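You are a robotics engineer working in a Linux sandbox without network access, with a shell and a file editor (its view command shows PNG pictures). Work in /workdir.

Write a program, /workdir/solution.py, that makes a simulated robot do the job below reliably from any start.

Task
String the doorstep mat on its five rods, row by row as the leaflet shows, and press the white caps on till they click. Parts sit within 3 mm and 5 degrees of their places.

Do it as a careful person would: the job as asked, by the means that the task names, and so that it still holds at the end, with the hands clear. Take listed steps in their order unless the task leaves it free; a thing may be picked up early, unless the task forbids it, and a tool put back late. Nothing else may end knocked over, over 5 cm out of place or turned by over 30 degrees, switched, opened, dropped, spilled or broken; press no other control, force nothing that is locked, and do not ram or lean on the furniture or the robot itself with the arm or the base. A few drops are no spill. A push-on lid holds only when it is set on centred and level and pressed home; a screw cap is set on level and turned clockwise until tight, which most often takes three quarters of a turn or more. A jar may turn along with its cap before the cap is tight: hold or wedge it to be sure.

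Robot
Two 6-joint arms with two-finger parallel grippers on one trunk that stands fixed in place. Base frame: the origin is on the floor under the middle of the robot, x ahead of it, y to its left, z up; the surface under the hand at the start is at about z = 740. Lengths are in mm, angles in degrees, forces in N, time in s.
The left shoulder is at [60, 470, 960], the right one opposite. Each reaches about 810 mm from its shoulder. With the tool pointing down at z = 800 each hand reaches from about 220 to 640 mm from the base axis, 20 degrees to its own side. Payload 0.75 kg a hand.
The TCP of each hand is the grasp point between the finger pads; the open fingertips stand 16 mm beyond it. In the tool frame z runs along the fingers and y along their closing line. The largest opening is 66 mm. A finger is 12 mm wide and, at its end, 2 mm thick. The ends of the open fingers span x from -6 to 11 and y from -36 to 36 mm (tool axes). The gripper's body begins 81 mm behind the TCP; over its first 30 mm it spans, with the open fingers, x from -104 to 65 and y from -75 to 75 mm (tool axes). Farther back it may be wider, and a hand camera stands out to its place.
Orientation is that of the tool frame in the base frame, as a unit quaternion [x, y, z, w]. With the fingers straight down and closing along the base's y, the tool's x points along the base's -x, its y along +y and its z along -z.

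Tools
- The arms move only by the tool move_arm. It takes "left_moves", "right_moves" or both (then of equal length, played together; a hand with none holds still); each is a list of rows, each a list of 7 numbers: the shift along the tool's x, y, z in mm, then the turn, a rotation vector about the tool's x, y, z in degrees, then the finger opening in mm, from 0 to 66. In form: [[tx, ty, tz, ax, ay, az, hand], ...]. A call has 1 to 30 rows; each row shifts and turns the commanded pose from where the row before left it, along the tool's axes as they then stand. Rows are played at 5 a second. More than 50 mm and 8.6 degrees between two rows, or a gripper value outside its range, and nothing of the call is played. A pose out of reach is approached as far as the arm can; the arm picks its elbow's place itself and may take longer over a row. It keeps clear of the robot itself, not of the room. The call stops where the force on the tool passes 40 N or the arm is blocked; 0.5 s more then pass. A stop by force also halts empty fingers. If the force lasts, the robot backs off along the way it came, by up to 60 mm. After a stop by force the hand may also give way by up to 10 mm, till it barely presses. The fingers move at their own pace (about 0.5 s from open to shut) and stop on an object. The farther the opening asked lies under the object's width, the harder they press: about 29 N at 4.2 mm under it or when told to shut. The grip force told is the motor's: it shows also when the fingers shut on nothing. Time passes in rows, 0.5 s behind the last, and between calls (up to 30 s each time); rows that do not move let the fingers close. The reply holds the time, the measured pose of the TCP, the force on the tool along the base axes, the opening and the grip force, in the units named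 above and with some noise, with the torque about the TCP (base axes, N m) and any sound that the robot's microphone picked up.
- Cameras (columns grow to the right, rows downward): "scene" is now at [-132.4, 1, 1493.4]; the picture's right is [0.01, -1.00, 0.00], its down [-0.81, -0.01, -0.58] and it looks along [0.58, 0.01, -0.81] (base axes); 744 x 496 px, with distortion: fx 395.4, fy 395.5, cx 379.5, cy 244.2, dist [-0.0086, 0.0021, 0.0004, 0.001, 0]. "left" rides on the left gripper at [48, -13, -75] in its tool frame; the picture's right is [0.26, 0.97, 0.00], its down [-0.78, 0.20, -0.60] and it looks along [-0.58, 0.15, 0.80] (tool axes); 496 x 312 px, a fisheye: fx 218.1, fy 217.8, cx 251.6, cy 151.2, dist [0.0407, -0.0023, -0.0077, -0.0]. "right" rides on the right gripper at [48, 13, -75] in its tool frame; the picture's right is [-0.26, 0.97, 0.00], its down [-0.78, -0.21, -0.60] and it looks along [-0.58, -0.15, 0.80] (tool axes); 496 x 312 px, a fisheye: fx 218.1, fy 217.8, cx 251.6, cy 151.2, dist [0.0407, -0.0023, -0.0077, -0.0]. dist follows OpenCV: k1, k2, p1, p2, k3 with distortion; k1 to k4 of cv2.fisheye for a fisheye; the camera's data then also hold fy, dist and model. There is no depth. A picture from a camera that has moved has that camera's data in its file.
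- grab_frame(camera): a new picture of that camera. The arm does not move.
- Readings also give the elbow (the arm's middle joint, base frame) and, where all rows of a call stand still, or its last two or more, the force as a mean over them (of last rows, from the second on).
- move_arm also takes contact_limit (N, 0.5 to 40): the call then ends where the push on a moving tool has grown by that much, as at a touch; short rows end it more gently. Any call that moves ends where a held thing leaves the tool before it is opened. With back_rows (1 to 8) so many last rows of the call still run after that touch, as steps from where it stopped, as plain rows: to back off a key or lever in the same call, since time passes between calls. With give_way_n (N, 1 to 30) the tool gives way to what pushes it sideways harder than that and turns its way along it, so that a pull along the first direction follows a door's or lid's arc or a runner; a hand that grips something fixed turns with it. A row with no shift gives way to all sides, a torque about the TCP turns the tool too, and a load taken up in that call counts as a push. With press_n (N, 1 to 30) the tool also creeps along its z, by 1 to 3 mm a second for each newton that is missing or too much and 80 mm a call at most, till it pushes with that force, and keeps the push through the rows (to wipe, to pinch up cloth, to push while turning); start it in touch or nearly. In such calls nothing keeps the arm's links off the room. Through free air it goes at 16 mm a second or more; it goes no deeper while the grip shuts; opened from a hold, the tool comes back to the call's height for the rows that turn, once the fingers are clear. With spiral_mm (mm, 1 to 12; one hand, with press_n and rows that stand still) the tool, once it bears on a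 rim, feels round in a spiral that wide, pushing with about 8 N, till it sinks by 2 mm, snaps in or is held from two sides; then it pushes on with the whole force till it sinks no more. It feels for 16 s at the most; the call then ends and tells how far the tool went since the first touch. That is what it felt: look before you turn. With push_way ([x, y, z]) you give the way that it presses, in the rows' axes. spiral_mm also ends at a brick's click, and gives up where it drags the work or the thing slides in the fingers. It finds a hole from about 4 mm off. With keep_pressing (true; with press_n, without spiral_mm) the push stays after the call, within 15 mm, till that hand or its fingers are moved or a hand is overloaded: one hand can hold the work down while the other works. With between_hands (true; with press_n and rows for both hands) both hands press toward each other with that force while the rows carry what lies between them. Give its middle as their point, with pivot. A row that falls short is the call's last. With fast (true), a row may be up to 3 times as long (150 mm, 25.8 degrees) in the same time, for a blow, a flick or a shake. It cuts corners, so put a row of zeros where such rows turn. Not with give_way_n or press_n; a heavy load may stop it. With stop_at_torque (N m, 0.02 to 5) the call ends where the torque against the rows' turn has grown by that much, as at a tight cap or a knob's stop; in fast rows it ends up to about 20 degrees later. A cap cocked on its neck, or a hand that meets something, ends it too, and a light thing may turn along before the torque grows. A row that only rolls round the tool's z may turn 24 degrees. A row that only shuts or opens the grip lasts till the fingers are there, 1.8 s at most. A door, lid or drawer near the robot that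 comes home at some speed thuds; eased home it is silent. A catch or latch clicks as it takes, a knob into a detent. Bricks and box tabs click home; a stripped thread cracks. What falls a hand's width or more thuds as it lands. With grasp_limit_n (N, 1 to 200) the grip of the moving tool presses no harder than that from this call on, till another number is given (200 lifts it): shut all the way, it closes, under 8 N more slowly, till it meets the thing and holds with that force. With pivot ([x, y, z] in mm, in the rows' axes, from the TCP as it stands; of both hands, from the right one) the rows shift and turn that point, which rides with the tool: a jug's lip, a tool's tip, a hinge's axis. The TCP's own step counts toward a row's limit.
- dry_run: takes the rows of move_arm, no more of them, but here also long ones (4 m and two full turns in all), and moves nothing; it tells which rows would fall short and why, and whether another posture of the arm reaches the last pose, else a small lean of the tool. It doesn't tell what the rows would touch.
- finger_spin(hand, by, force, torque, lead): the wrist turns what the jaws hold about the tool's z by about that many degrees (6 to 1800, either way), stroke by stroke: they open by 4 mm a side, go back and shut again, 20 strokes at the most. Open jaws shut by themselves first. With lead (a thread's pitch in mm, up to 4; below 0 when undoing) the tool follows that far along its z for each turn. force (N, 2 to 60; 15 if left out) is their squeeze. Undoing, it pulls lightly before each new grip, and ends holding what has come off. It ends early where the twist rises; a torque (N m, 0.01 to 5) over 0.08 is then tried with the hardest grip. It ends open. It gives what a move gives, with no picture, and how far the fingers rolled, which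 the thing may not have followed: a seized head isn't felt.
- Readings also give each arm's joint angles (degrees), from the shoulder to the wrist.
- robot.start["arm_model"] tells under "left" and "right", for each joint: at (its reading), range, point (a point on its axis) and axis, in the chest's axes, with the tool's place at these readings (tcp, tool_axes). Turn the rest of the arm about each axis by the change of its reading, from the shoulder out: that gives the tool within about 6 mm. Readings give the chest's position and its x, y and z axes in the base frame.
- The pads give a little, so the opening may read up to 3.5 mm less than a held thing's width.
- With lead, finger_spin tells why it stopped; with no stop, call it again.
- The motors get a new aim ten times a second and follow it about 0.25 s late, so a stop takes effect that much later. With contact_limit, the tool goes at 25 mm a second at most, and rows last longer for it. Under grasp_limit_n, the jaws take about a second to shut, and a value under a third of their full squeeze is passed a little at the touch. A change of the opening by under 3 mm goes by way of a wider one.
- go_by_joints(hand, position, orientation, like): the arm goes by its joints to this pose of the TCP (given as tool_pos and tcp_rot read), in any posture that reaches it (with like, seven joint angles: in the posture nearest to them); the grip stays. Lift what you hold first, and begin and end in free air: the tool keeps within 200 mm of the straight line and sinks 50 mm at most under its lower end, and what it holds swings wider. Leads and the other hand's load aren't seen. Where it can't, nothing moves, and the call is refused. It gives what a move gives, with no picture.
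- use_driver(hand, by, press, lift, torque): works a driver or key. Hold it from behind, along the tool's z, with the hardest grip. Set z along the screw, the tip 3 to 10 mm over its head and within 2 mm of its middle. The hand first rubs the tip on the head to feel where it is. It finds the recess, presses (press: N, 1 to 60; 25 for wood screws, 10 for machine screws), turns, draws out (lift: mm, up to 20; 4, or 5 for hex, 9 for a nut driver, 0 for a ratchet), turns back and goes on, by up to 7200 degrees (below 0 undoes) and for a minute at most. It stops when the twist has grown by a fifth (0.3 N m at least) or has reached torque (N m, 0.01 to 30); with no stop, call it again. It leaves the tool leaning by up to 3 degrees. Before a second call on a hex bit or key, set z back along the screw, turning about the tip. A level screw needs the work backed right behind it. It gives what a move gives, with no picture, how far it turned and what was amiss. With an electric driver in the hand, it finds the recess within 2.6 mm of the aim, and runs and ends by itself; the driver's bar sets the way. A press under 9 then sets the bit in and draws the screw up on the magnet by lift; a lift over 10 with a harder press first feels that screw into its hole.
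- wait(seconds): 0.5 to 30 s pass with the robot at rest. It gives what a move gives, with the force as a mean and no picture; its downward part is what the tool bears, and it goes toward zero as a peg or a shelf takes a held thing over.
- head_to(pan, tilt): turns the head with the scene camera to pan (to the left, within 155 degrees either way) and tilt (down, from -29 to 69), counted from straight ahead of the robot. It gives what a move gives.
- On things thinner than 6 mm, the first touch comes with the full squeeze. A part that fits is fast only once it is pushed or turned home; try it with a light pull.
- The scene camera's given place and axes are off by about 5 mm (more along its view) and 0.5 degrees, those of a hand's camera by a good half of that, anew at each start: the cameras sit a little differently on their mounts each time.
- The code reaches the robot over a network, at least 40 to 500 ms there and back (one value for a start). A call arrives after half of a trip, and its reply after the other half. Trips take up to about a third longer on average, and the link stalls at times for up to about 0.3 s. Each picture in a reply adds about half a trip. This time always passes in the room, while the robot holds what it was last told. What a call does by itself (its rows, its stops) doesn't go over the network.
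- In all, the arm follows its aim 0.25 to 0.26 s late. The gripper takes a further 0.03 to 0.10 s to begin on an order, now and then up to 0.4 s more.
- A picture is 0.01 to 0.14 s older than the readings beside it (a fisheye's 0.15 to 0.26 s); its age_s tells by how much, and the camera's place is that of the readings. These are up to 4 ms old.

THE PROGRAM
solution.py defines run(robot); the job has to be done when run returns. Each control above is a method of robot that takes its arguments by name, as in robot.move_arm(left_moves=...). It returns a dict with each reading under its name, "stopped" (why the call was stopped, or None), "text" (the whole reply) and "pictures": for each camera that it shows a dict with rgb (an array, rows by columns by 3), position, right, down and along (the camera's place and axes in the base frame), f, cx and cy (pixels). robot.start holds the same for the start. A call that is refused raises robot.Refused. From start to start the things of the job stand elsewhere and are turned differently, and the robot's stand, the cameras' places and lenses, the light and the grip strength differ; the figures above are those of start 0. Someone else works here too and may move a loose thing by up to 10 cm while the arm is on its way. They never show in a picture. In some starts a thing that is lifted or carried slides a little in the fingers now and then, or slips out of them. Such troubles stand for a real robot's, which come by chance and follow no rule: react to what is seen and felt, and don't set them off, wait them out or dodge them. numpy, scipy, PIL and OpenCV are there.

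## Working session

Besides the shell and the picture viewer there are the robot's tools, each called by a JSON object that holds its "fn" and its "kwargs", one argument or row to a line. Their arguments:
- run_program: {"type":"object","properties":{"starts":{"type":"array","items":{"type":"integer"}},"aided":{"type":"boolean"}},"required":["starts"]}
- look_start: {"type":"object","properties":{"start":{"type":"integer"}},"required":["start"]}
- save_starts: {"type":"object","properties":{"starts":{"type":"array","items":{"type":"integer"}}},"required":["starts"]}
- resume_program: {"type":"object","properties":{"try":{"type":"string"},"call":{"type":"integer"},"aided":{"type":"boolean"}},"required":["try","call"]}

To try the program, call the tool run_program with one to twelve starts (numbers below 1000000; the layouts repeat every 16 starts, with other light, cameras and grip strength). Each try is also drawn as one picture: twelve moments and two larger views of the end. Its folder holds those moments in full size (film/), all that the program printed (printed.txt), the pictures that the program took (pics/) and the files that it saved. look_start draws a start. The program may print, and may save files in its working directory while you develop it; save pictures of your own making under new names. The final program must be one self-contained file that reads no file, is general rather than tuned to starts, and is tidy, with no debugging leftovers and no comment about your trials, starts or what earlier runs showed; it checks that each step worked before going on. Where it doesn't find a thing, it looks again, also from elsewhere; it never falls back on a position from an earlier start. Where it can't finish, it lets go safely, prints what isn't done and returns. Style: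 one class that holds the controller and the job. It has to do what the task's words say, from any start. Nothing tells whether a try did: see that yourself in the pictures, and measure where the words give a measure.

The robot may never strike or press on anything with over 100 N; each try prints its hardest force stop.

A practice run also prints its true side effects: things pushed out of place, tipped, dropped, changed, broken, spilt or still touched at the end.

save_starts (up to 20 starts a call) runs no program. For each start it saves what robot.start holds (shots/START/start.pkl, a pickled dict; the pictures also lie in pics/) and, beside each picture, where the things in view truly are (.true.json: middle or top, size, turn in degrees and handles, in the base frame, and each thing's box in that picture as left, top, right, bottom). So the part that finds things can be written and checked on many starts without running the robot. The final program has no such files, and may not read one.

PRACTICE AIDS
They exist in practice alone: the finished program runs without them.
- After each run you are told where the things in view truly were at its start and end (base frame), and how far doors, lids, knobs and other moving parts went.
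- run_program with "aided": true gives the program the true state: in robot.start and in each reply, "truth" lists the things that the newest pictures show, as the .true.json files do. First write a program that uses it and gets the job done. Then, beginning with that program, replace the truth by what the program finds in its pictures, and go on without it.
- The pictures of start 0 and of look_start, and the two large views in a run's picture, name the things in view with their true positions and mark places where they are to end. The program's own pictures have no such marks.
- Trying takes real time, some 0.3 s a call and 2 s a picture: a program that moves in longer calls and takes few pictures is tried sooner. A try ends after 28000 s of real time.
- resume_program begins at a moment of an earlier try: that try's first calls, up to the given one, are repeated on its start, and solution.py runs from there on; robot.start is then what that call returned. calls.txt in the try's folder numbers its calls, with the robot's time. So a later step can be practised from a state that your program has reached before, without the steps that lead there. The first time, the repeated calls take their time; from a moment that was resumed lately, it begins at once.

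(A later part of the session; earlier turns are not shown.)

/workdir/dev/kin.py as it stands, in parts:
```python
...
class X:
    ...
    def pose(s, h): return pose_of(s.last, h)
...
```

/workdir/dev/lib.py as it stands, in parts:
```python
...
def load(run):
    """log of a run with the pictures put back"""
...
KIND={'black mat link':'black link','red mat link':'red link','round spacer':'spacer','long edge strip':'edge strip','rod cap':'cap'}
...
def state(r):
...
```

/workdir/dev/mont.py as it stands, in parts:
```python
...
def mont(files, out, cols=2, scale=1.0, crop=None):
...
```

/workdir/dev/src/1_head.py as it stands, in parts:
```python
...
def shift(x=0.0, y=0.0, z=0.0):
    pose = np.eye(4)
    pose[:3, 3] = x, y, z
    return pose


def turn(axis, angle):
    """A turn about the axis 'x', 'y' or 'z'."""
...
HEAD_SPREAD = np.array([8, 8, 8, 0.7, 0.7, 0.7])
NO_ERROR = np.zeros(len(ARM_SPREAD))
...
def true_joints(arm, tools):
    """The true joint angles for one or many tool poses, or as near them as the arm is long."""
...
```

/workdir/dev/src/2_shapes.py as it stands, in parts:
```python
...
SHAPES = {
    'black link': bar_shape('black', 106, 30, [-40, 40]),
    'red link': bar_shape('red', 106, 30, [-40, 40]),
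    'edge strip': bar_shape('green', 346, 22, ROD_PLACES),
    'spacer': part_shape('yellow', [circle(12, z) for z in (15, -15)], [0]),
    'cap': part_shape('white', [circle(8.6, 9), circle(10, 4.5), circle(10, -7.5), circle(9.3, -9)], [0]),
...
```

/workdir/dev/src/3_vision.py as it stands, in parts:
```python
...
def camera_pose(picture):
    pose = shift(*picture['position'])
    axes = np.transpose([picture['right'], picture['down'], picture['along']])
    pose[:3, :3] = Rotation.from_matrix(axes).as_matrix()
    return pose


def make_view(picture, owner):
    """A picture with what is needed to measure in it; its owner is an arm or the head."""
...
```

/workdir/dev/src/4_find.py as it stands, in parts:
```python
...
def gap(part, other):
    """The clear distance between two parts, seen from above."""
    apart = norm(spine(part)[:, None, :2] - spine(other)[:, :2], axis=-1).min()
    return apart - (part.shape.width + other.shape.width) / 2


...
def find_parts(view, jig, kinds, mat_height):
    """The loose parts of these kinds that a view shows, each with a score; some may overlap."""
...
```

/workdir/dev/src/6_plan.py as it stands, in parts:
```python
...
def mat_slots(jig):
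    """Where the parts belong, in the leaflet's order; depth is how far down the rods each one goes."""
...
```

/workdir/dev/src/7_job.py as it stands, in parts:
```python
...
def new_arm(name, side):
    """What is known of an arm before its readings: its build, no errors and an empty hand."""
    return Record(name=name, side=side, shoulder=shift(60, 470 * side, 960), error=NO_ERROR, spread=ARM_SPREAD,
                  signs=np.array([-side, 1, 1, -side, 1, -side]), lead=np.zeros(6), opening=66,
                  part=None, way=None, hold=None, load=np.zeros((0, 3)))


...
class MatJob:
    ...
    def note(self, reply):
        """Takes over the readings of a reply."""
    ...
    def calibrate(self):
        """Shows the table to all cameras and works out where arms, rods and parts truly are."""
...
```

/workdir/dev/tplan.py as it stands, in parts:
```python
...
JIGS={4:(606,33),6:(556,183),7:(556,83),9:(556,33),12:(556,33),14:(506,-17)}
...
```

View /workdir/runs/020_start1668/film.png

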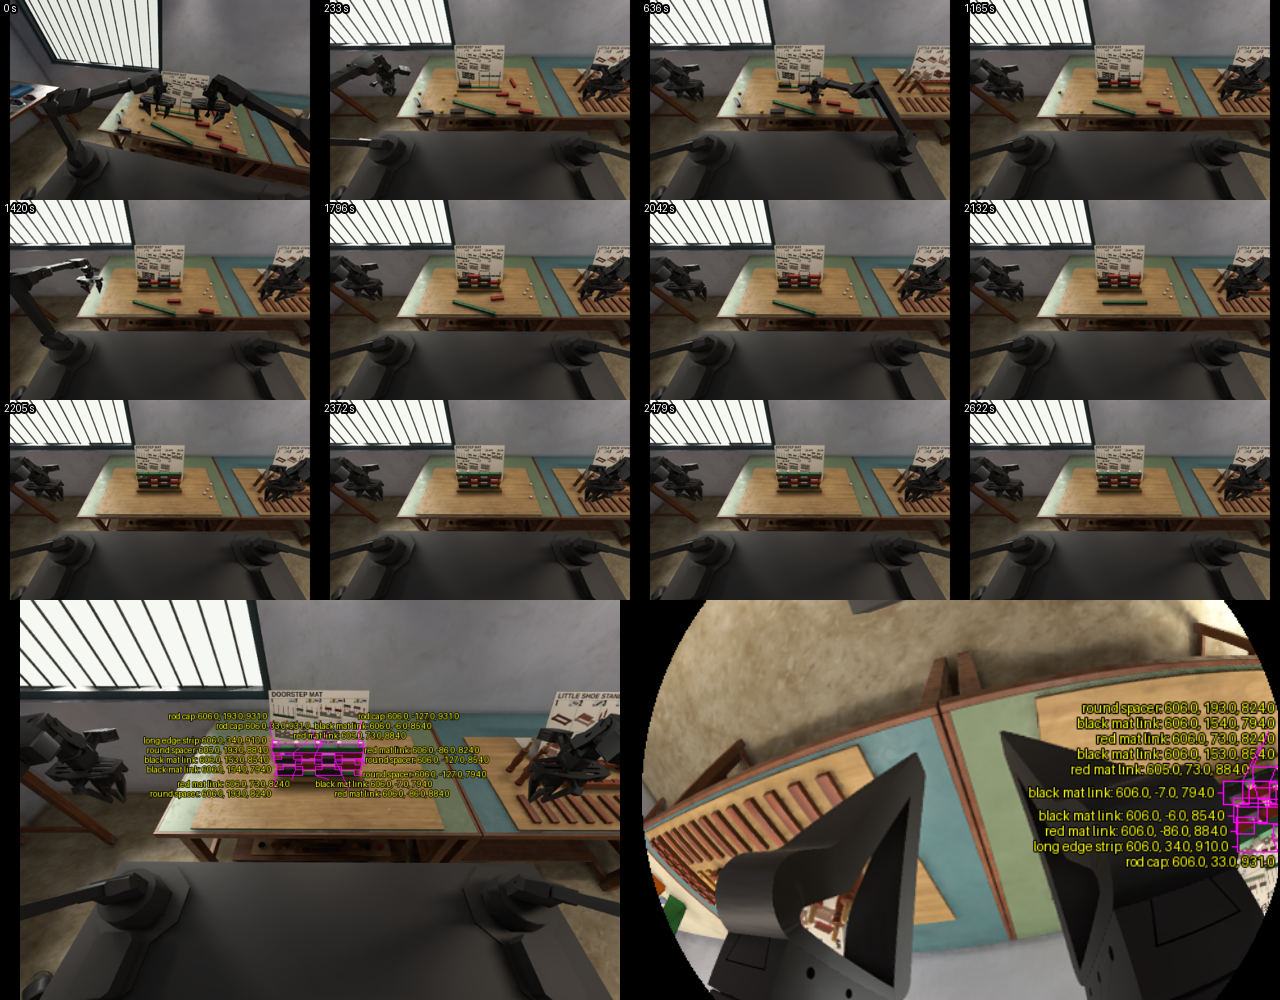

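```bash
cd /workdir/dev; cat mont.py; cat > ends.py <<'EOF'
import sys,glob,os,cv2,json,numpy as np
from lib import *
from tplan import JIGS
ims=[]
for d in sorted(glob.glob('/workdir/runs/'+sys.argv[1])):
    s=int(d.split('start')[-1]); f=sorted(glob.glob(d+'/pics/*_scene.png'),key=lambda f:int(os.path.basename(f).split('_')[0]))[-1]
    p=json.load(open(f[:-4]+'.json')); im=cv2.imread(f)
    c=np.array([*JIGS.get(s%16,(556,-17)),865.])-p['position']; l=np.array([p['right'],p['down'],p['along']])@c
    fx=p.get('f',p.get('fx')); u=(p['cx']+fx*l[0]/l[2],p['cy']+fx*l[1]/l[2])
    im=cv2.resize(cv2.getRectSubPix(im,(200,90),u),None,fx=3,fy=3,interpolation=cv2.INTER_CUBIC)
    cv2.putText(im,str(s),(4,20),0,0.7,(0,255,255),2); ims.append(im)
if len(ims)%2: ims.append(0*ims[0])
cv2.imwrite('/tmp/ends.png',np.vstack([np.hstack(ims[i:i+2]) for i in range(0,len(ims),2)]))
EOF
ls ../runs/020_start1668/pics | wc -l; ls ../runs/020_start1668/pics | tail -4; cat ../runs/020_start1668/pics/$(ls ../runs/020_start1668/pics | grep json | tail -1); python ends.py '020*'
```

```text
import sys, cv2, numpy as np
def mont(files, out, cols=2, scale=1.0, crop=None):
    ims=[]
    for f in files:
        im=cv2.imread(f) if isinstance(f,str) else f
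        if crop: im=im[crop[1]:crop[3],crop[0]:crop[2]]
        im=cv2.resize(im,None,fx=scale,fy=scale,interpolation=cv2.INTER_CUBIC)
        ims.append(im)
    h=max(i.shape[0] for i in ims); w=max(i.shape[1] for i in ims)
    rows=(len(ims)+cols-1)//cols
    M=np.zeros((rows*h,cols*w,3),np.uint8)
    for k,im in enumerate(ims):
        M[(k//cols)*h:(k//cols)*h+im.shape[0],(k%cols)*w:(k%cols)*w+im.shape[1]]=im
    cv2.imwrite(out,M)
750
987_left.json
987_left.png
994_left.json
994_left.png
{"position": [589.0, 195.6, 954.0], "right": [0.9597, 0.1916, -0.2059], "down": [0.2147, -0.026, 0.9764], "along": [0.1817, -0.9812, -0.0661], "f": 218.1, "cx": 251.6, "cy": 151.2, "fy": 217.8, "dist": [0.0407, -0.0023, -0.0077, -0.0], "model": "fisheye", "age_s": 0.156}
```

View /tmp/ends.png

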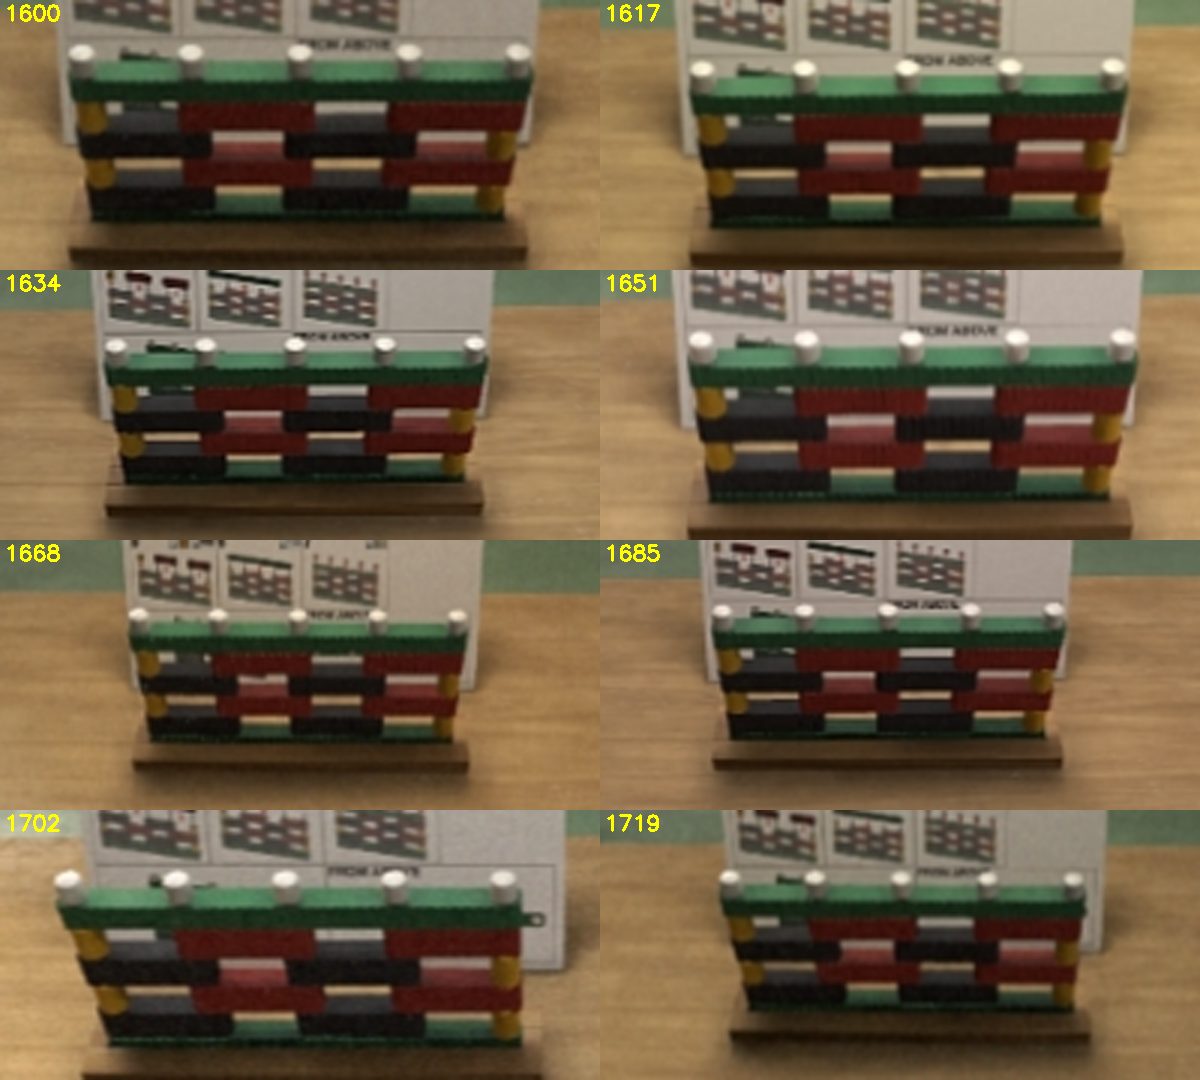

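```bash
cd /workdir/dev; cat > seq.py <<'EOF'
import sys,glob,os,json
d=glob.glob('/workdir/runs/'+sys.argv[1])[0]
T={int(l.split()[0]):float(l.split()[1]) for l in open(d+'/calls.txt')}
o=''
for f in sorted(glob.glob(d+'/pics/*.json'),key=lambda f:int(os.path.basename(f).split('_')[0])):
    n,c=os.path.basename(f)[:-5].split('_'); p=json.load(open(f))
    if int(n)<int(sys.argv[2]) or int(n)>int(sys.argv[3]): continue
    o+='\n%s t%d:'%(n,T.get(int(n),0)) if c=='scene' else ' %s%s(%d,%d,%d)'%(n,c[0],*p['position'])
print(o)
EOF
python seq.py 020_start1668 78 1500
```

```text
 080r(424,-573,968) 082r(485,-485,972) 085r(336,-351,1064) 087r(353,-173,1015) 089r(423,-167,1030) 092r(544,-260,1022) 094r(487,-117,1012)
097 t149: 099l(595,467,837) 105l(596,450,823) 110l(597,450,793) 115l(597,451,812) 121l(590,253,993) 132l(590,254,959)
143 t220:
144 t221: 146l(636,396,847) 151l(670,397,852) 158l(671,398,820) 164l(669,397,841)
178 t313: 180l(507,224,910) 184r(511,-156,901) 187l(419,68,976) 191r(459,-195,986) 193r(604,-272,955) 195r(496,-400,978) 198r(391,-378,987) 201l(458,263,988) 203l(601,336,953) 206l(495,465,982) 208l(395,448,988) 210l(363,316,884) 214l(404,441,901) 218l(332,507,862) 223l(333,507,831) 228l(334,509,858)
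237 t423: 239l(521,457,877) 241l(408,486,879) 246l(511,455,849) 250l(511,455,819) 255l(509,455,841) 261l(539,73,945) 270l(538,71,929) 276l(540,72,946) 284l(539,73,918)
295 t510:
296 t510: 298l(467,194,894) 302l(536,192,882) 306l(537,192,854) 311l(536,192,875)
320 t552: 322r(474,39,906) 326r(467,16,884) 330r(469,16,859) 335r(470,16,880) 340r(606,-146,1055) 349r(605,-147,1028)
359 t610:
360 t614: 362l(561,411,854) 367l(411,264,843) 371l(411,263,810) 376l(412,262,837) 381l(536,237,1009) 390l(536,238,979)
398 t703:
399 t704: 401r(514,-214,898) 407r(513,-201,874) 411r(513,-201,843) 416r(512,-202,952)
425 t728: 427l(442,56,815) 430l(331,-71,858) 432l(437,52,814)
435 t748: 437l(489,72,809) 442l(474,52,810) 450l(477,52,781) 455l(476,51,806) 459l(590,198,974) 469l(588,197,951)
475 t803:
476 t804: 478r(542,-246,851) 482r(534,-245,811) 486r(536,-243,782) 491r(537,-243,804)
494 t848: 496r(549,-221,844) 501r(537,-236,813) 505r(536,-235,783) 510r(536,-234,805) 515r(592,-213,975) 524r(592,-212,950)
533 t937:
534 t937: 536l(511,221,920) 539r(510,-155,910) 542l(418,68,975) 545r(460,-196,985) 548r(602,-269,952) 550r(496,-400,982) 552r(392,-378,988) 555l(458,264,988) 557l(603,336,954) 559l(495,465,980) 561l(396,448,989) 563l(384,431,882) 565l(551,417,814) 570l(365,436,834) 574l(364,435,803) 579l(366,434,832)
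582 t1045: 584l(594,563,892) 586l(508,568,898) 589l(601,491,896) 596l(585,555,855) 600l(584,554,828) 605l(583,554,847) 609l(590,243,992) 618l(589,244,968)
625 t1141:
626 t1142: 628l(456,137,861) 631r(512,-157,915) 634l(414,67,973) 637r(459,-196,987) 639r(601,-271,951) 641r(498,-401,980) 643r(392,-377,988) 647l(457,262,988) 649l(602,337,956) 651l(496,466,979) 653l(395,446,989) 655l(347,279,878) 657l(265,195,878) 661l(376,118,862) 665l(374,118,831) 670l(375,118,853) 676l(527,52,945) 684l(527,54,918)
692 t1250:
693 t1251: 695l(359,286,911) 699l(375,271,884) 703l(374,272,854) 708l(373,271,879)
717 t1287: 719r(447,-92,846) 721r(470,28,916) 726r(465,14,884) 732r(467,14,856) 737r(467,15,879) 741r(606,-145,1054) 749r(607,-147,1023)
757 t1337:
758 t1338: 760l(489,636,846) 764l(551,616,832) 768l(550,618,804) 773l(549,618,823) 777l(535,236,1011) 785l(537,236,984)
791 t1429:
792 t1429: 794r(408,-284,902) 798r(412,-271,875) 802r(411,-272,844) 807r(411,-273,866)
815 t1466: 817l(459,135,866) 820r(551,-257,864) 823l(416,67,977) 826r(460,-195,983) 828r(601,-273,953) 830r(498,-399,980) 832r(392,-377,989) 835l(457,264,987) 837l(602,334,953) 839l(496,466,982) 842l(396,447,989) 845r(337,-369,901) 847r(419,-340,901) 851r(342,-354,875) 855r(340,-354,844) 860r(340,-355,869)
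883 t1684: 885l(459,137,867) 888r(550,-256,863) 891l(418,68,972) 894r(459,-196,984) 896r(604,-271,952) 898r(495,-400,979) 900r(392,-378,991) 903l(457,263,987) 905l(602,336,953) 907l(495,465,981) 909l(395,449,989) 912l(453,58,811) 914l(344,-70,858) 916l(448,56,811)
918 t1763: 920l(440,-5,858)
922 t1767: 924l(415,-6,843) 927l(318,-76,845) 929l(443,2,857)
931 t1779: 933l(444,7,846) 936l(317,-77,848) 938l(443,4,853)
940 t1785: 942l(364,-21,843) 944l(354,-55,852) 948l(443,43,808) 954l(441,42,781) 959l(440,43,803)
967 t1857: 969l(478,170,812) 974l(481,154,811) 978l(482,153,781) 983l(482,154,864) 987l(591,195,981) 994l(589,195,954)
1000 t1943:
1001 t1943: 1003l(457,136,864) 1006r(552,-259,866) 1009l(417,67,972) 1012r(459,-195,982) 1014r(603,-271,954) 1016r(496,-399,980) 1018r(392,-378,988) 1021l(459,263,989) 1023l(602,335,955) 1025l(495,466,980) 1027l(395,448,990) 1029l(458,134,864) 1032r(551,-257,866) 1036l(416,68,975) 1039r(459,-195,985) 1041r(604,-271,957) 1043r(495,-401,979) 1045r(393,-377,989) 1048l(457,263,988) 1050l(602,336,956) 1052l(496,466,979) 1054l(395,448,989)
1056 t2056: 1058r(508,-53,893) 1060r(397,-93,880) 1065r(500,-58,874) 1073r(498,-59,847) 1078r(497,-60,864) 1083r(515,-126,944) 1091r(515,-128,920)
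1098 t2157:
1099 t2158: 1101r(365,-10,867) 1103r(425,-42,847)
1105 t2164: 1108l(401,20,886) 1112l(399,20,856) 1117l(398,21,874)
1118 t2178:
1127 t2184: 1129r(432,-105,873) 1131r(453,-23,915) 1135r(430,-117,860) 1139r(430,-116,830) 1144r(429,-116,850)
1145 t2219:
1148 t2223: 1150r(435,-105,869) 1152r(452,-23,909) 1156r(429,-117,860) 1162r(431,-117,828) 1167r(431,-119,849)
1168 t2260: 1172r(533,-67,936)
1173 t2264: 1181r(533,-68,913)
1182 t2274:
1188 t2280:
1189 t2281: 1191r(500,-301,890) 1195r(513,-308,870) 1200r(511,-309,840) 1205r(511,-309,864)
1213 t2317: 1215l(304,4,839) 1219l(394,36,839) 1224l(396,36,808) 1229l(395,38,830) 1234l(534,239,1009)
1247 t2361:
1248 t2361: 1250r(544,-336,892) 1254r(578,-329,871) 1262r(578,-329,841) 1267r(578,-330,866)
1276 t2418: 1278l(402,77,843) 1282l(403,43,824) 1286l(403,41,794) 1291l(403,40,818) 1296l(521,139,999)
1309 t2466:
1310 t2467: 1312r(529,-525,810) 1314r(592,-418,873) 1320r(433,-306,806) 1325r(435,-305,777) 1330r(438,-303,804)
1338 t2514: 1340l(446,62,808) 1344l(424,12,811) 1348l(423,9,779) 1353l(423,9,802) 1357l(541,106,972)
1372 t2549:
1373 t2550: 1375r(578,-542,808) 1380r(596,-343,809) 1386r(593,-345,779) 1391r(594,-345,803) 1396r(546,-118,968) 1401r(546,-120,965) 1412r(546,-121,964) 1424r(546,-120,962)
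1441 t0:
1442 t0: 1444r(528,-631,829) 1449r(503,-417,814) 1453r(504,-417,786) 1458r(506,-416,812) 1462r(528,-151,1001)
1478 t0:
```

```bash
cd /workdir/dev; python - <<'EOF'
from mont import mont
d='/workdir/runs/020_start1668/pics/'
mont([d+'%03d_scene.png'%n for n in (143,178,237,425,534,815,883,1001)],'/tmp/a.png',2,1.4,(130,150,600,300))
mont([d+n+'.png' for n in ('164_left','187_left','210_left','416_right','427_left','860_right','912_left','920_left','1009_left')],'/tmp/b.png',3,0.9)
EOF
```

```text
(no output)
```

View /tmp/a.png

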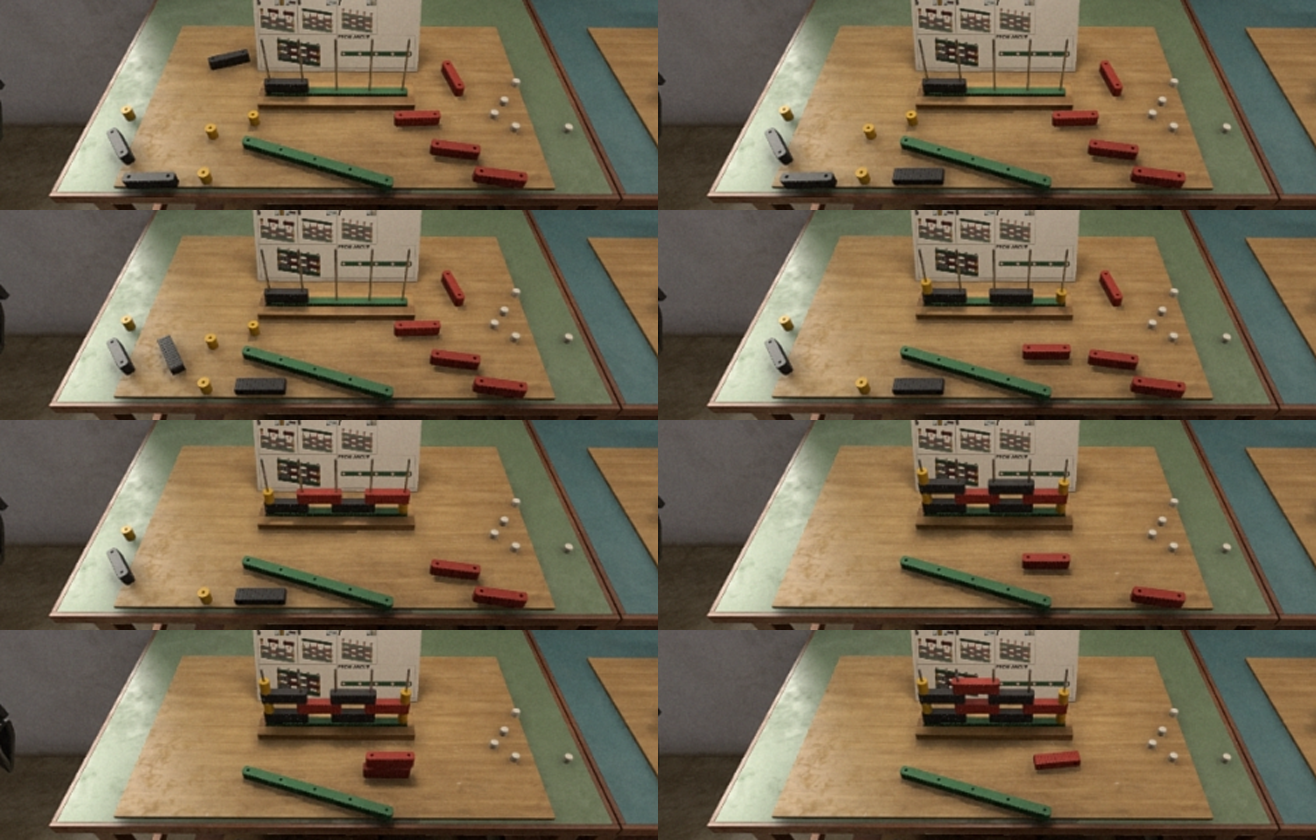

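View /tmp/b.png

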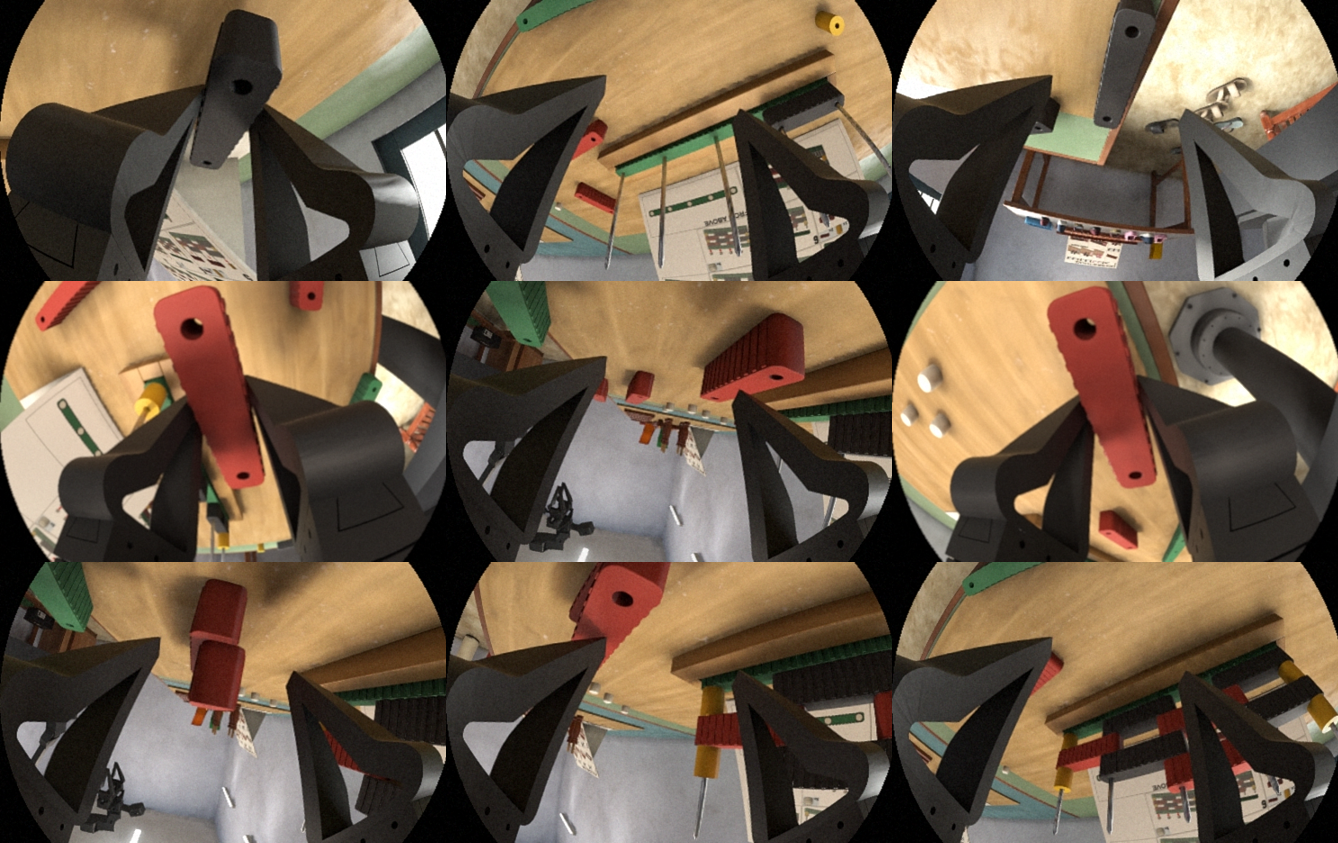

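```bash
cd /workdir/dev; export OMP_NUM_THREADS=1; cat > replay.py <<'EOF'
"""perception replay for runs of the final build (pictures only)"""
from lib import *
class Replay(MatJob):
    def __init__(s,run):
        s.d=glob.glob('/workdir/runs/'+run)[0]; s.files={int(os.path.basename(f).split('_')[0]):f for f in glob.glob(s.d+'/pics/*.png')}
        s.queue=sorted(s.files)[1:]
        s.head=Record(name='scene',error=np.zeros(6),spread=HEAD_SPREAD); s.arms=[new_arm('left',1),new_arm('right',-1)]
        st=pickle.load(open('/workdir/shots/%s/start.pkl'%s.d.split('start')[-1],'rb'))
        s.note(st)
        for a in s.arms: a.mount=inv(a.read_tool)@camera_pose(st['pictures'][a.name])
        s.jig=s.scene=None; s.loose,s.filled,s.open,s.false_finds,s.laid_down=[],[],[],[],np.zeros(3)
        s.robot=Record(head_to=lambda **k:0)
    def follow(s,*a,**k): pass
    def view(s,n,width=66):
        f=s.files[n]; c=f[:-4].split('_')[-1]; p=json.load(open(f[:-4]+'.json')); p['rgb']=cv2.imread(f)[...,::-1].copy()
        o={o.name:o for o in s.arms+[s.head]}[c]
        if c!='scene':
            o.joints=true_joints(Record(shoulder=o.shoulder,error=NO_ERROR),camera_pose(p)@inv(o.mount)); o.width=width
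        return make_view(p,o)
    def look(s,o): return s.view(s.queue.pop(0))
import lib
lib.say=lambda *a:print(*a) if lib.LOUD else 0; lib.LOUD=False; lib.KEEP=[]; lib.CALLS=[]
def job_of(run):
    f='/tmp/replay_%s.p'%run; j=Replay(run)
    if os.path.exists(f):
        j.jig,E,j.loose=pickle.load(open(f,'rb')); j.open=mat_slots(j.jig)
        for p in j.loose: p.shape=SHAPES[p.kind]
        for o in j.arms+[j.head]: o.error,o.tint=E[o.name]
    else:
        j.calibrate(); pickle.dump((j.jig,{o.name:(o.error,o.tint) for o in j.arms+[j.head]},j.loose),open(f,'wb'))
    return j
EOF
ls ../shots | tr '\n' ' '; ls ../runs/020_start1668/pics | head -12
```

```text
0 1 10 11 12 13 14 15 2 3 4 5 6 7 8 9 000_left.json
000_left.png
000_right.json
000_right.png
000_scene.json
000_scene.png
005_scene.json
005_scene.png
007_left.json
007_left.png
010_left.json
010_left.png
```

{"fn": "save_starts", "kwargs": {
  "starts": [1668,1600,1685]
}}

```text
shots/1668: start.pkl, pics/000_scene.true.json, pics/000_right.true.json, pics/000_left.true.json
shots/1600: start.pkl, pics/000_scene.true.json, pics/000_right.true.json, pics/000_left.true.json
shots/1685: start.pkl, pics/000_scene.true.json, pics/000_right.true.json, pics/000_left.true.json
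```

```bash
cd /workdir/dev; export OMP_NUM_THREADS=1; cat > r1.py <<'EOF'
from replay import *
j=job_of('020_start1668'); print(j.jig[:3,3],j.head.error)
for p in j.loose: print(p.kind,p.pose[:3,3],'%.2f'%p.score)
for n,k in ((178,'black link'),(237,'black link'),(425,'red link'),(435,'red link'),(815,'red link'),(1001,'red link'),(1056,'red link')):
    v=j.view(n); print(n,[(p.pose[:3,3].round(),round(p.pose[2,2],1),round(p.score,2)) for p in find_parts(v,j.jig,[k],120 if n>800 else 30) if p.score>.03])
EOF
python r1.py | sed 's/np.float64//g; s/array//g'
```

```text
[604.67  33.48 778.8 ] [-1.35  0.5  -3.32 -0.12  0.02  0.05]
cap [ 660.6  -426.88  756.45] 0.64
red link [ 433.05 -231.11  764.02] 0.56
spacer [524.57 225.69 764.  ] 0.56
spacer [483.45 316.07 764.01] 0.56
cap [ 511.59 -514.36  749.02] 0.55
cap [ 545.57 -344.96  757.99] 0.55
cap [ 588.67 -379.15  758.  ] 0.54
red link [ 363.7  -315.14  763.98] 0.52
spacer [367.18 307.3  764.12] 0.51
cap [ 504.78 -384.73  757.99] 0.49
red link [ 665.58 -262.86  764.  ] 0.45
red link [ 525.6  -156.88  764.01] 0.44
black link [355.75 419.52 764.2 ] 0.44
edge strip [405.18  75.61 760.69] 0.43
black link [611.96 349.2  763.99] 0.40
black link [736.42 324.14 764.  ] 0.37
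black link [442.99 512.11 763.41] 0.64
spacer [547.83 535.16 754.95] 0.51
178 [(([351., 416., 764.]), (1.0), (0.47)), (([432., 505., 764.]), (1.0), (0.12)), (([363., 188., 761.]), (-0.0), (0.18)), (([388., 471., 764.]), (1.0), (0.07)), (([574.,   8., 761.]), (-0.0), (0.04)), (([573.,  37., 761.]), (-0.0), (0.04)), (([573.,  51., 761.]), (-0.0), (0.04))]
237 [(([448., 401., 761.]), (0.0), (0.72)), (([427., 502., 761.]), (-0.1), (0.28)), (([363., 188., 761.]), (-0.0), (0.17))]
425 [(([ 666., -263.,  764.]), (1.0), (0.42)), (([ 361., -315.,  764.]), (1.0), (0.55)), (([455., -86., 764.]), (1.0), (0.55)), (([ 433., -232.,  764.]), (1.0), (0.54)), (([ 398., -270.,  761.]), (0.0), (0.04)), (([ 447., -162.,  764.]), (1.0), (0.03))]
435 [(([ 666., -263.,  764.]), (1.0), (0.44)), (([ 361., -315.,  764.]), (1.0), (0.54)), (([ 433., -232.,  764.]), (1.0), (0.55)), (([507., -69., 764.]), (1.0), (0.51)), (([ 398., -270.,  764.]), (1.0), (0.06))]
815 [(([ 361., -315.,  764.]), (1.0), (0.5)), (([457., -85., 764.]), (1.0), (0.55))]
1001 [(([ 492., -113.,  761.]), (-0.0), (0.42))]
1056 [(([ 492., -113.,  761.]), (-0.0), (0.41))]
```

```bash
cd /workdir/dev; export OMP_NUM_THREADS=1; cat > r2.py <<'EOF'
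from lib import *
from multiprocessing import Pool
def one(d):
    S=state(os.path.basename(d)); out=[]
    idx=[i for i,l in enumerate(S.L) if l[0]=='grab_frame' and l[1]['camera']=='scene']
    for i in idx[1::3]:
        r=[l[2] for l in S.L[:i] if 'left_tool_pos' in l[2]][-1]
        if r['left_tool_pos'][1]<450 or r['right_tool_pos'][1]>-450: continue
        v=S.view(i); T=[Record(kind=KIND[t['name']],shape=SHAPES[KIND[t['name']]],pose=shift(*t['centre'])@turn('z',t['yaw']),tilt=t['tilt']) for t in S.L[i][2].get('truth',[]) if t['name'] in KIND]
        h=max([t.pose[2,3]+t.shape.height/2-779 for t in T if t.pose[2,3]>785],default=0)
        F=find_parts(v,S.jig,SHAPES,h)
        for t in T:
            if t.pose[2,3]<780: out.append((t.kind,1,max([f.score for f in F if f.kind==t.kind and norm((f.pose-t.pose)[:2,3])<15],default=0),d[-3:],i,t.pose[:2,3],t.tilt))
        for k in SHAPES:
            P=[f for f in F if f.kind==k and all(gap(f,t)>-8 for t in T)]; P.sort(key=lambda f:-f.score)
            if k=='cap': P=P[2:]
            if P: out.append((k,0,P[0].score,d[-3:],i,P[0].pose[:2,3],0))
            else: out.append((k,0,0,d[-3:],i,np.zeros(2),0))
    return out
if __name__=='__main__':
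    R=sum(Pool(2).map(one,sorted(glob.glob('/workdir/runs/01[689]*'))),[]); pickle.dump(R,open('/tmp/scores.p','wb'))
    for k in SHAPES:
        for t in (1,0):
            s=np.array([r[2] for r in R if r[0]==k and r[1]==t]); print(k,t,len(s),np.histogram(s,[0,.04,.06,.08,.1,.13,.16,.2,.3,2])[0])
EOF
timeout 560 python r2.py
```

```text
black link 1 284 [ 27   4   8   0   1   0   0  12 232]
black link 0 281 [152  63  33  24   7   2   0   0   0]
red link 1 523 [  1   0   0   0   0   0   2  22 498]
red link 0 281 [281   0   0   0   0   0   0   0   0]
edge strip 1 194 [  0   0   0   0   0   0   0   0 194]
edge strip 0 281 [281   0   0   0   0   0   0   0   0]
spacer 1 411 [  8   0   0   0   0   0   0   0 403]
spacer 0 281 [254  20   7   0   0   0   0   0   0]
cap 1 746 [  3   0   0   0   0   3  10   5 725]
cap 0 281 [12 46 60 43 60 38 21  1  0]
```

```bash
cd /workdir/dev; for s in 1600 1617 1634 1651 1685 1702 1719; do echo -n "$s: "; python seq.py 020_start$s 78 1500 | awk '{printf "%d ", NF-2}'; echo; done; python - <<'EOF'
import glob,re,numpy as np
Z=[]
for d in sorted(glob.glob('/workdir/runs/01[689]*')):
    L=open(d+'/log.txt').read().splitlines(); cur=None
    for l in L:
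        w=l.split()
        if len(w)<2: continue
        if w[1]=='PLAN': cur=[w[3],None] if ' rest ' in l else None
        if cur and w[1]=='glide':
            v=[np.array(x.split(),float) for x in re.findall(r'\[([^\]]*)\]',l)]; wd=float(w[-3])
            if wd<31 and v[0][2]<0 and abs(v[0][:2]).max()<9: cur[1]=(v[1][2],v[2][2])
        if w[1]=='SETBACK': cur=None
        if cur and w[1]=='changes': Z.append((cur[1],cur[0],d[-3:],w[0])); cur=None
Z.sort(reverse=True); print(len(Z),Z[:8])
EOF
```

```text
1600: 6 6 0 4 6 0 4 6 0 6 0 4 6 0 6 0 6 0 4 6 0 4 6 0 6 0 6 0 7 0 4 0 4 1 1 0 0 4 5 0 5 0 6 0 6 0 5 0 
1617: 5 6 0 4 6 0 4 6 0 6 0 6 0 6 0 7 0 5 6 0 6 0 7 0 6 0 7 0 4 1 1 0 0 4 5 0 5 6 0 5 0 5 0 6 0 
1634: 6 6 0 4 6 0 4 6 0 6 0 4 6 0 6 0 10 0 5 7 0 4 6 0 6 0 6 0 7 0 4 1 1 0 0 5 5 0 5 0 6 0 5 0 5 0 
1651: 6 6 0 4 6 0 4 6 0 6 0 6 0 7 0 7 0 4 6 0 6 0 6 0 7 0 7 0 4 1 1 0 0 4 5 0 5 0 5 0 5 0 6 0 
1685: 6 6 0 4 6 0 6 0 6 0 6 0 6 0 6 0 4 6 0 4 6 0 7 0 6 0 6 0 4 1 1 0 0 4 6 0 6 0 5 0 5 0 5 0 
1702: 5 6 0 6 0 6 0 6 0 4 2 4 6 0 6 0 7 0 6 0 6 0 7 0 7 0 5 6 0 4 1 1 0 0 5 0 4 5 0 4 6 0 4 5 0 7 0 
1719: 6 6 0 6 0 4 6 0 6 0 4 1 6 0 6 0 6 0 7 0 6 0 6 0 5 6 0 7 0 4 1 1 0 0 4 5 0 4 5 0 5 0 5 0 5 0 
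93 [((np.float64(5.6), np.float64(7.8)), 'red', 't70', '334'), ((np.float64(4.2), np.float64(9.2)), 'edge', 't64', '702'), ((np.float64(4.1), np.float64(13.2)), 'red', 't70', '622'), ((np.float64(4.0), np.float64(7.0)), 'cap', 't89', '1331'), ((np.float64(4.0), np.float64(0.7)), 'red', 't76', '578'), ((np.float64(3.3), np.float64(3.1)), 'cap', 't87', '882'), ((np.float64(2.6), np.float64(8.6)), 'black', 't64', '451'), ((np.float64(2.6), np.float64(3.6)), 'red', 't70', '270')]
```

```bash
cd /workdir/dev; python - <<'EOF'
import pickle,collections
R=pickle.load(open('/tmp/scores.p','rb')); G=collections.defaultdict(list)
for r in R:
    if r[1]==1 and r[2]<0.2: G[(r[0],r[3],tuple(map(int,r[5].round(-1))),r[6])].append((r[4],round(float(r[2]),2)))
for k,v in G.items(): print(k,len(v),v[:4])
G=collections.Counter((r[0],tuple(map(int,(r[5]/40).round()*40))) for r in R if r[1]==0 and r[2]>0.1); print(G.most_common(16))
EOF
```

```text
('red link', 't49', (610, -180), 0) 3 [(144, 0.17), (207, 0.18), (286, 0.0)]
('black link', 't51', (350, 490), 0) 6 [(79, 0.0), (142, 0.0), (202, 0.0), (278, 0.0)]
('black link', 't52', (350, 410), 0) 6 [(79, 0.0), (144, 0.0), (211, 0.0), (282, 0.0)]
('black link', 't58', (520, 480), 90) 6 [(104, 0.0), (180, 0.0), (249, 0.0), (291, 0.0)]
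('spacer', 't58', (350, 350), 0) 8 [(104, 0.0), (180, 0.0), (249, 0.0), (291, 0.0)]
('cap', 't58', (280, -340), 32) 3 [(104, 0.17), (180, 0.15), (394, 0.19)]
('cap', 't58', (280, -340), 31) 2 [(249, 0.17), (291, 0.17)]
('cap', 't58', (280, -340), 34) 4 [(475, 0.16), (540, 0.16), (582, 0.17), (653, 0.16)]
('cap', 't58', (280, -340), 33) 4 [(797, 0.17), (859, 0.2), (899, 0.18), (971, 0.18)]
('black link', 't72', (330, 220), 0) 1 [(348, 0.06)]
('black link', 't85', (610, 80), 0) 13 [(79, 0.0), (148, 0.07), (238, 0.07), (297, 0.06)]
('black link', 't87', (390, 570), 9) 8 [(79, 0.06), (150, 0.06), (214, 0.05), (272, 0.06)]
('cap', 't95', (-120, -250), 87) 3 [(1205, 0.0), (1300, 0.0), (1387, 0.0)]
[(('cap', (280, -40)), 24), (('cap', (280, 40)), 14), (('cap', (640, 80)), 11), (('cap', (280, 80)), 10), (('cap', (280, -80)), 7), (('cap', (320, -560)), 6), (('cap', (640, 120)), 6), (('cap', (640, 40)), 5), (('cap', (280, -600)), 4), (('cap', (280, -440)), 4), (('cap', (320, 40)), 4), (('cap', (280, 0)), 4), (('cap', (600, 40)), 4), (('cap', (280, 480)), 3), (('black link', (520, 80)), 3), (('cap', (680, -200)), 2)]
```

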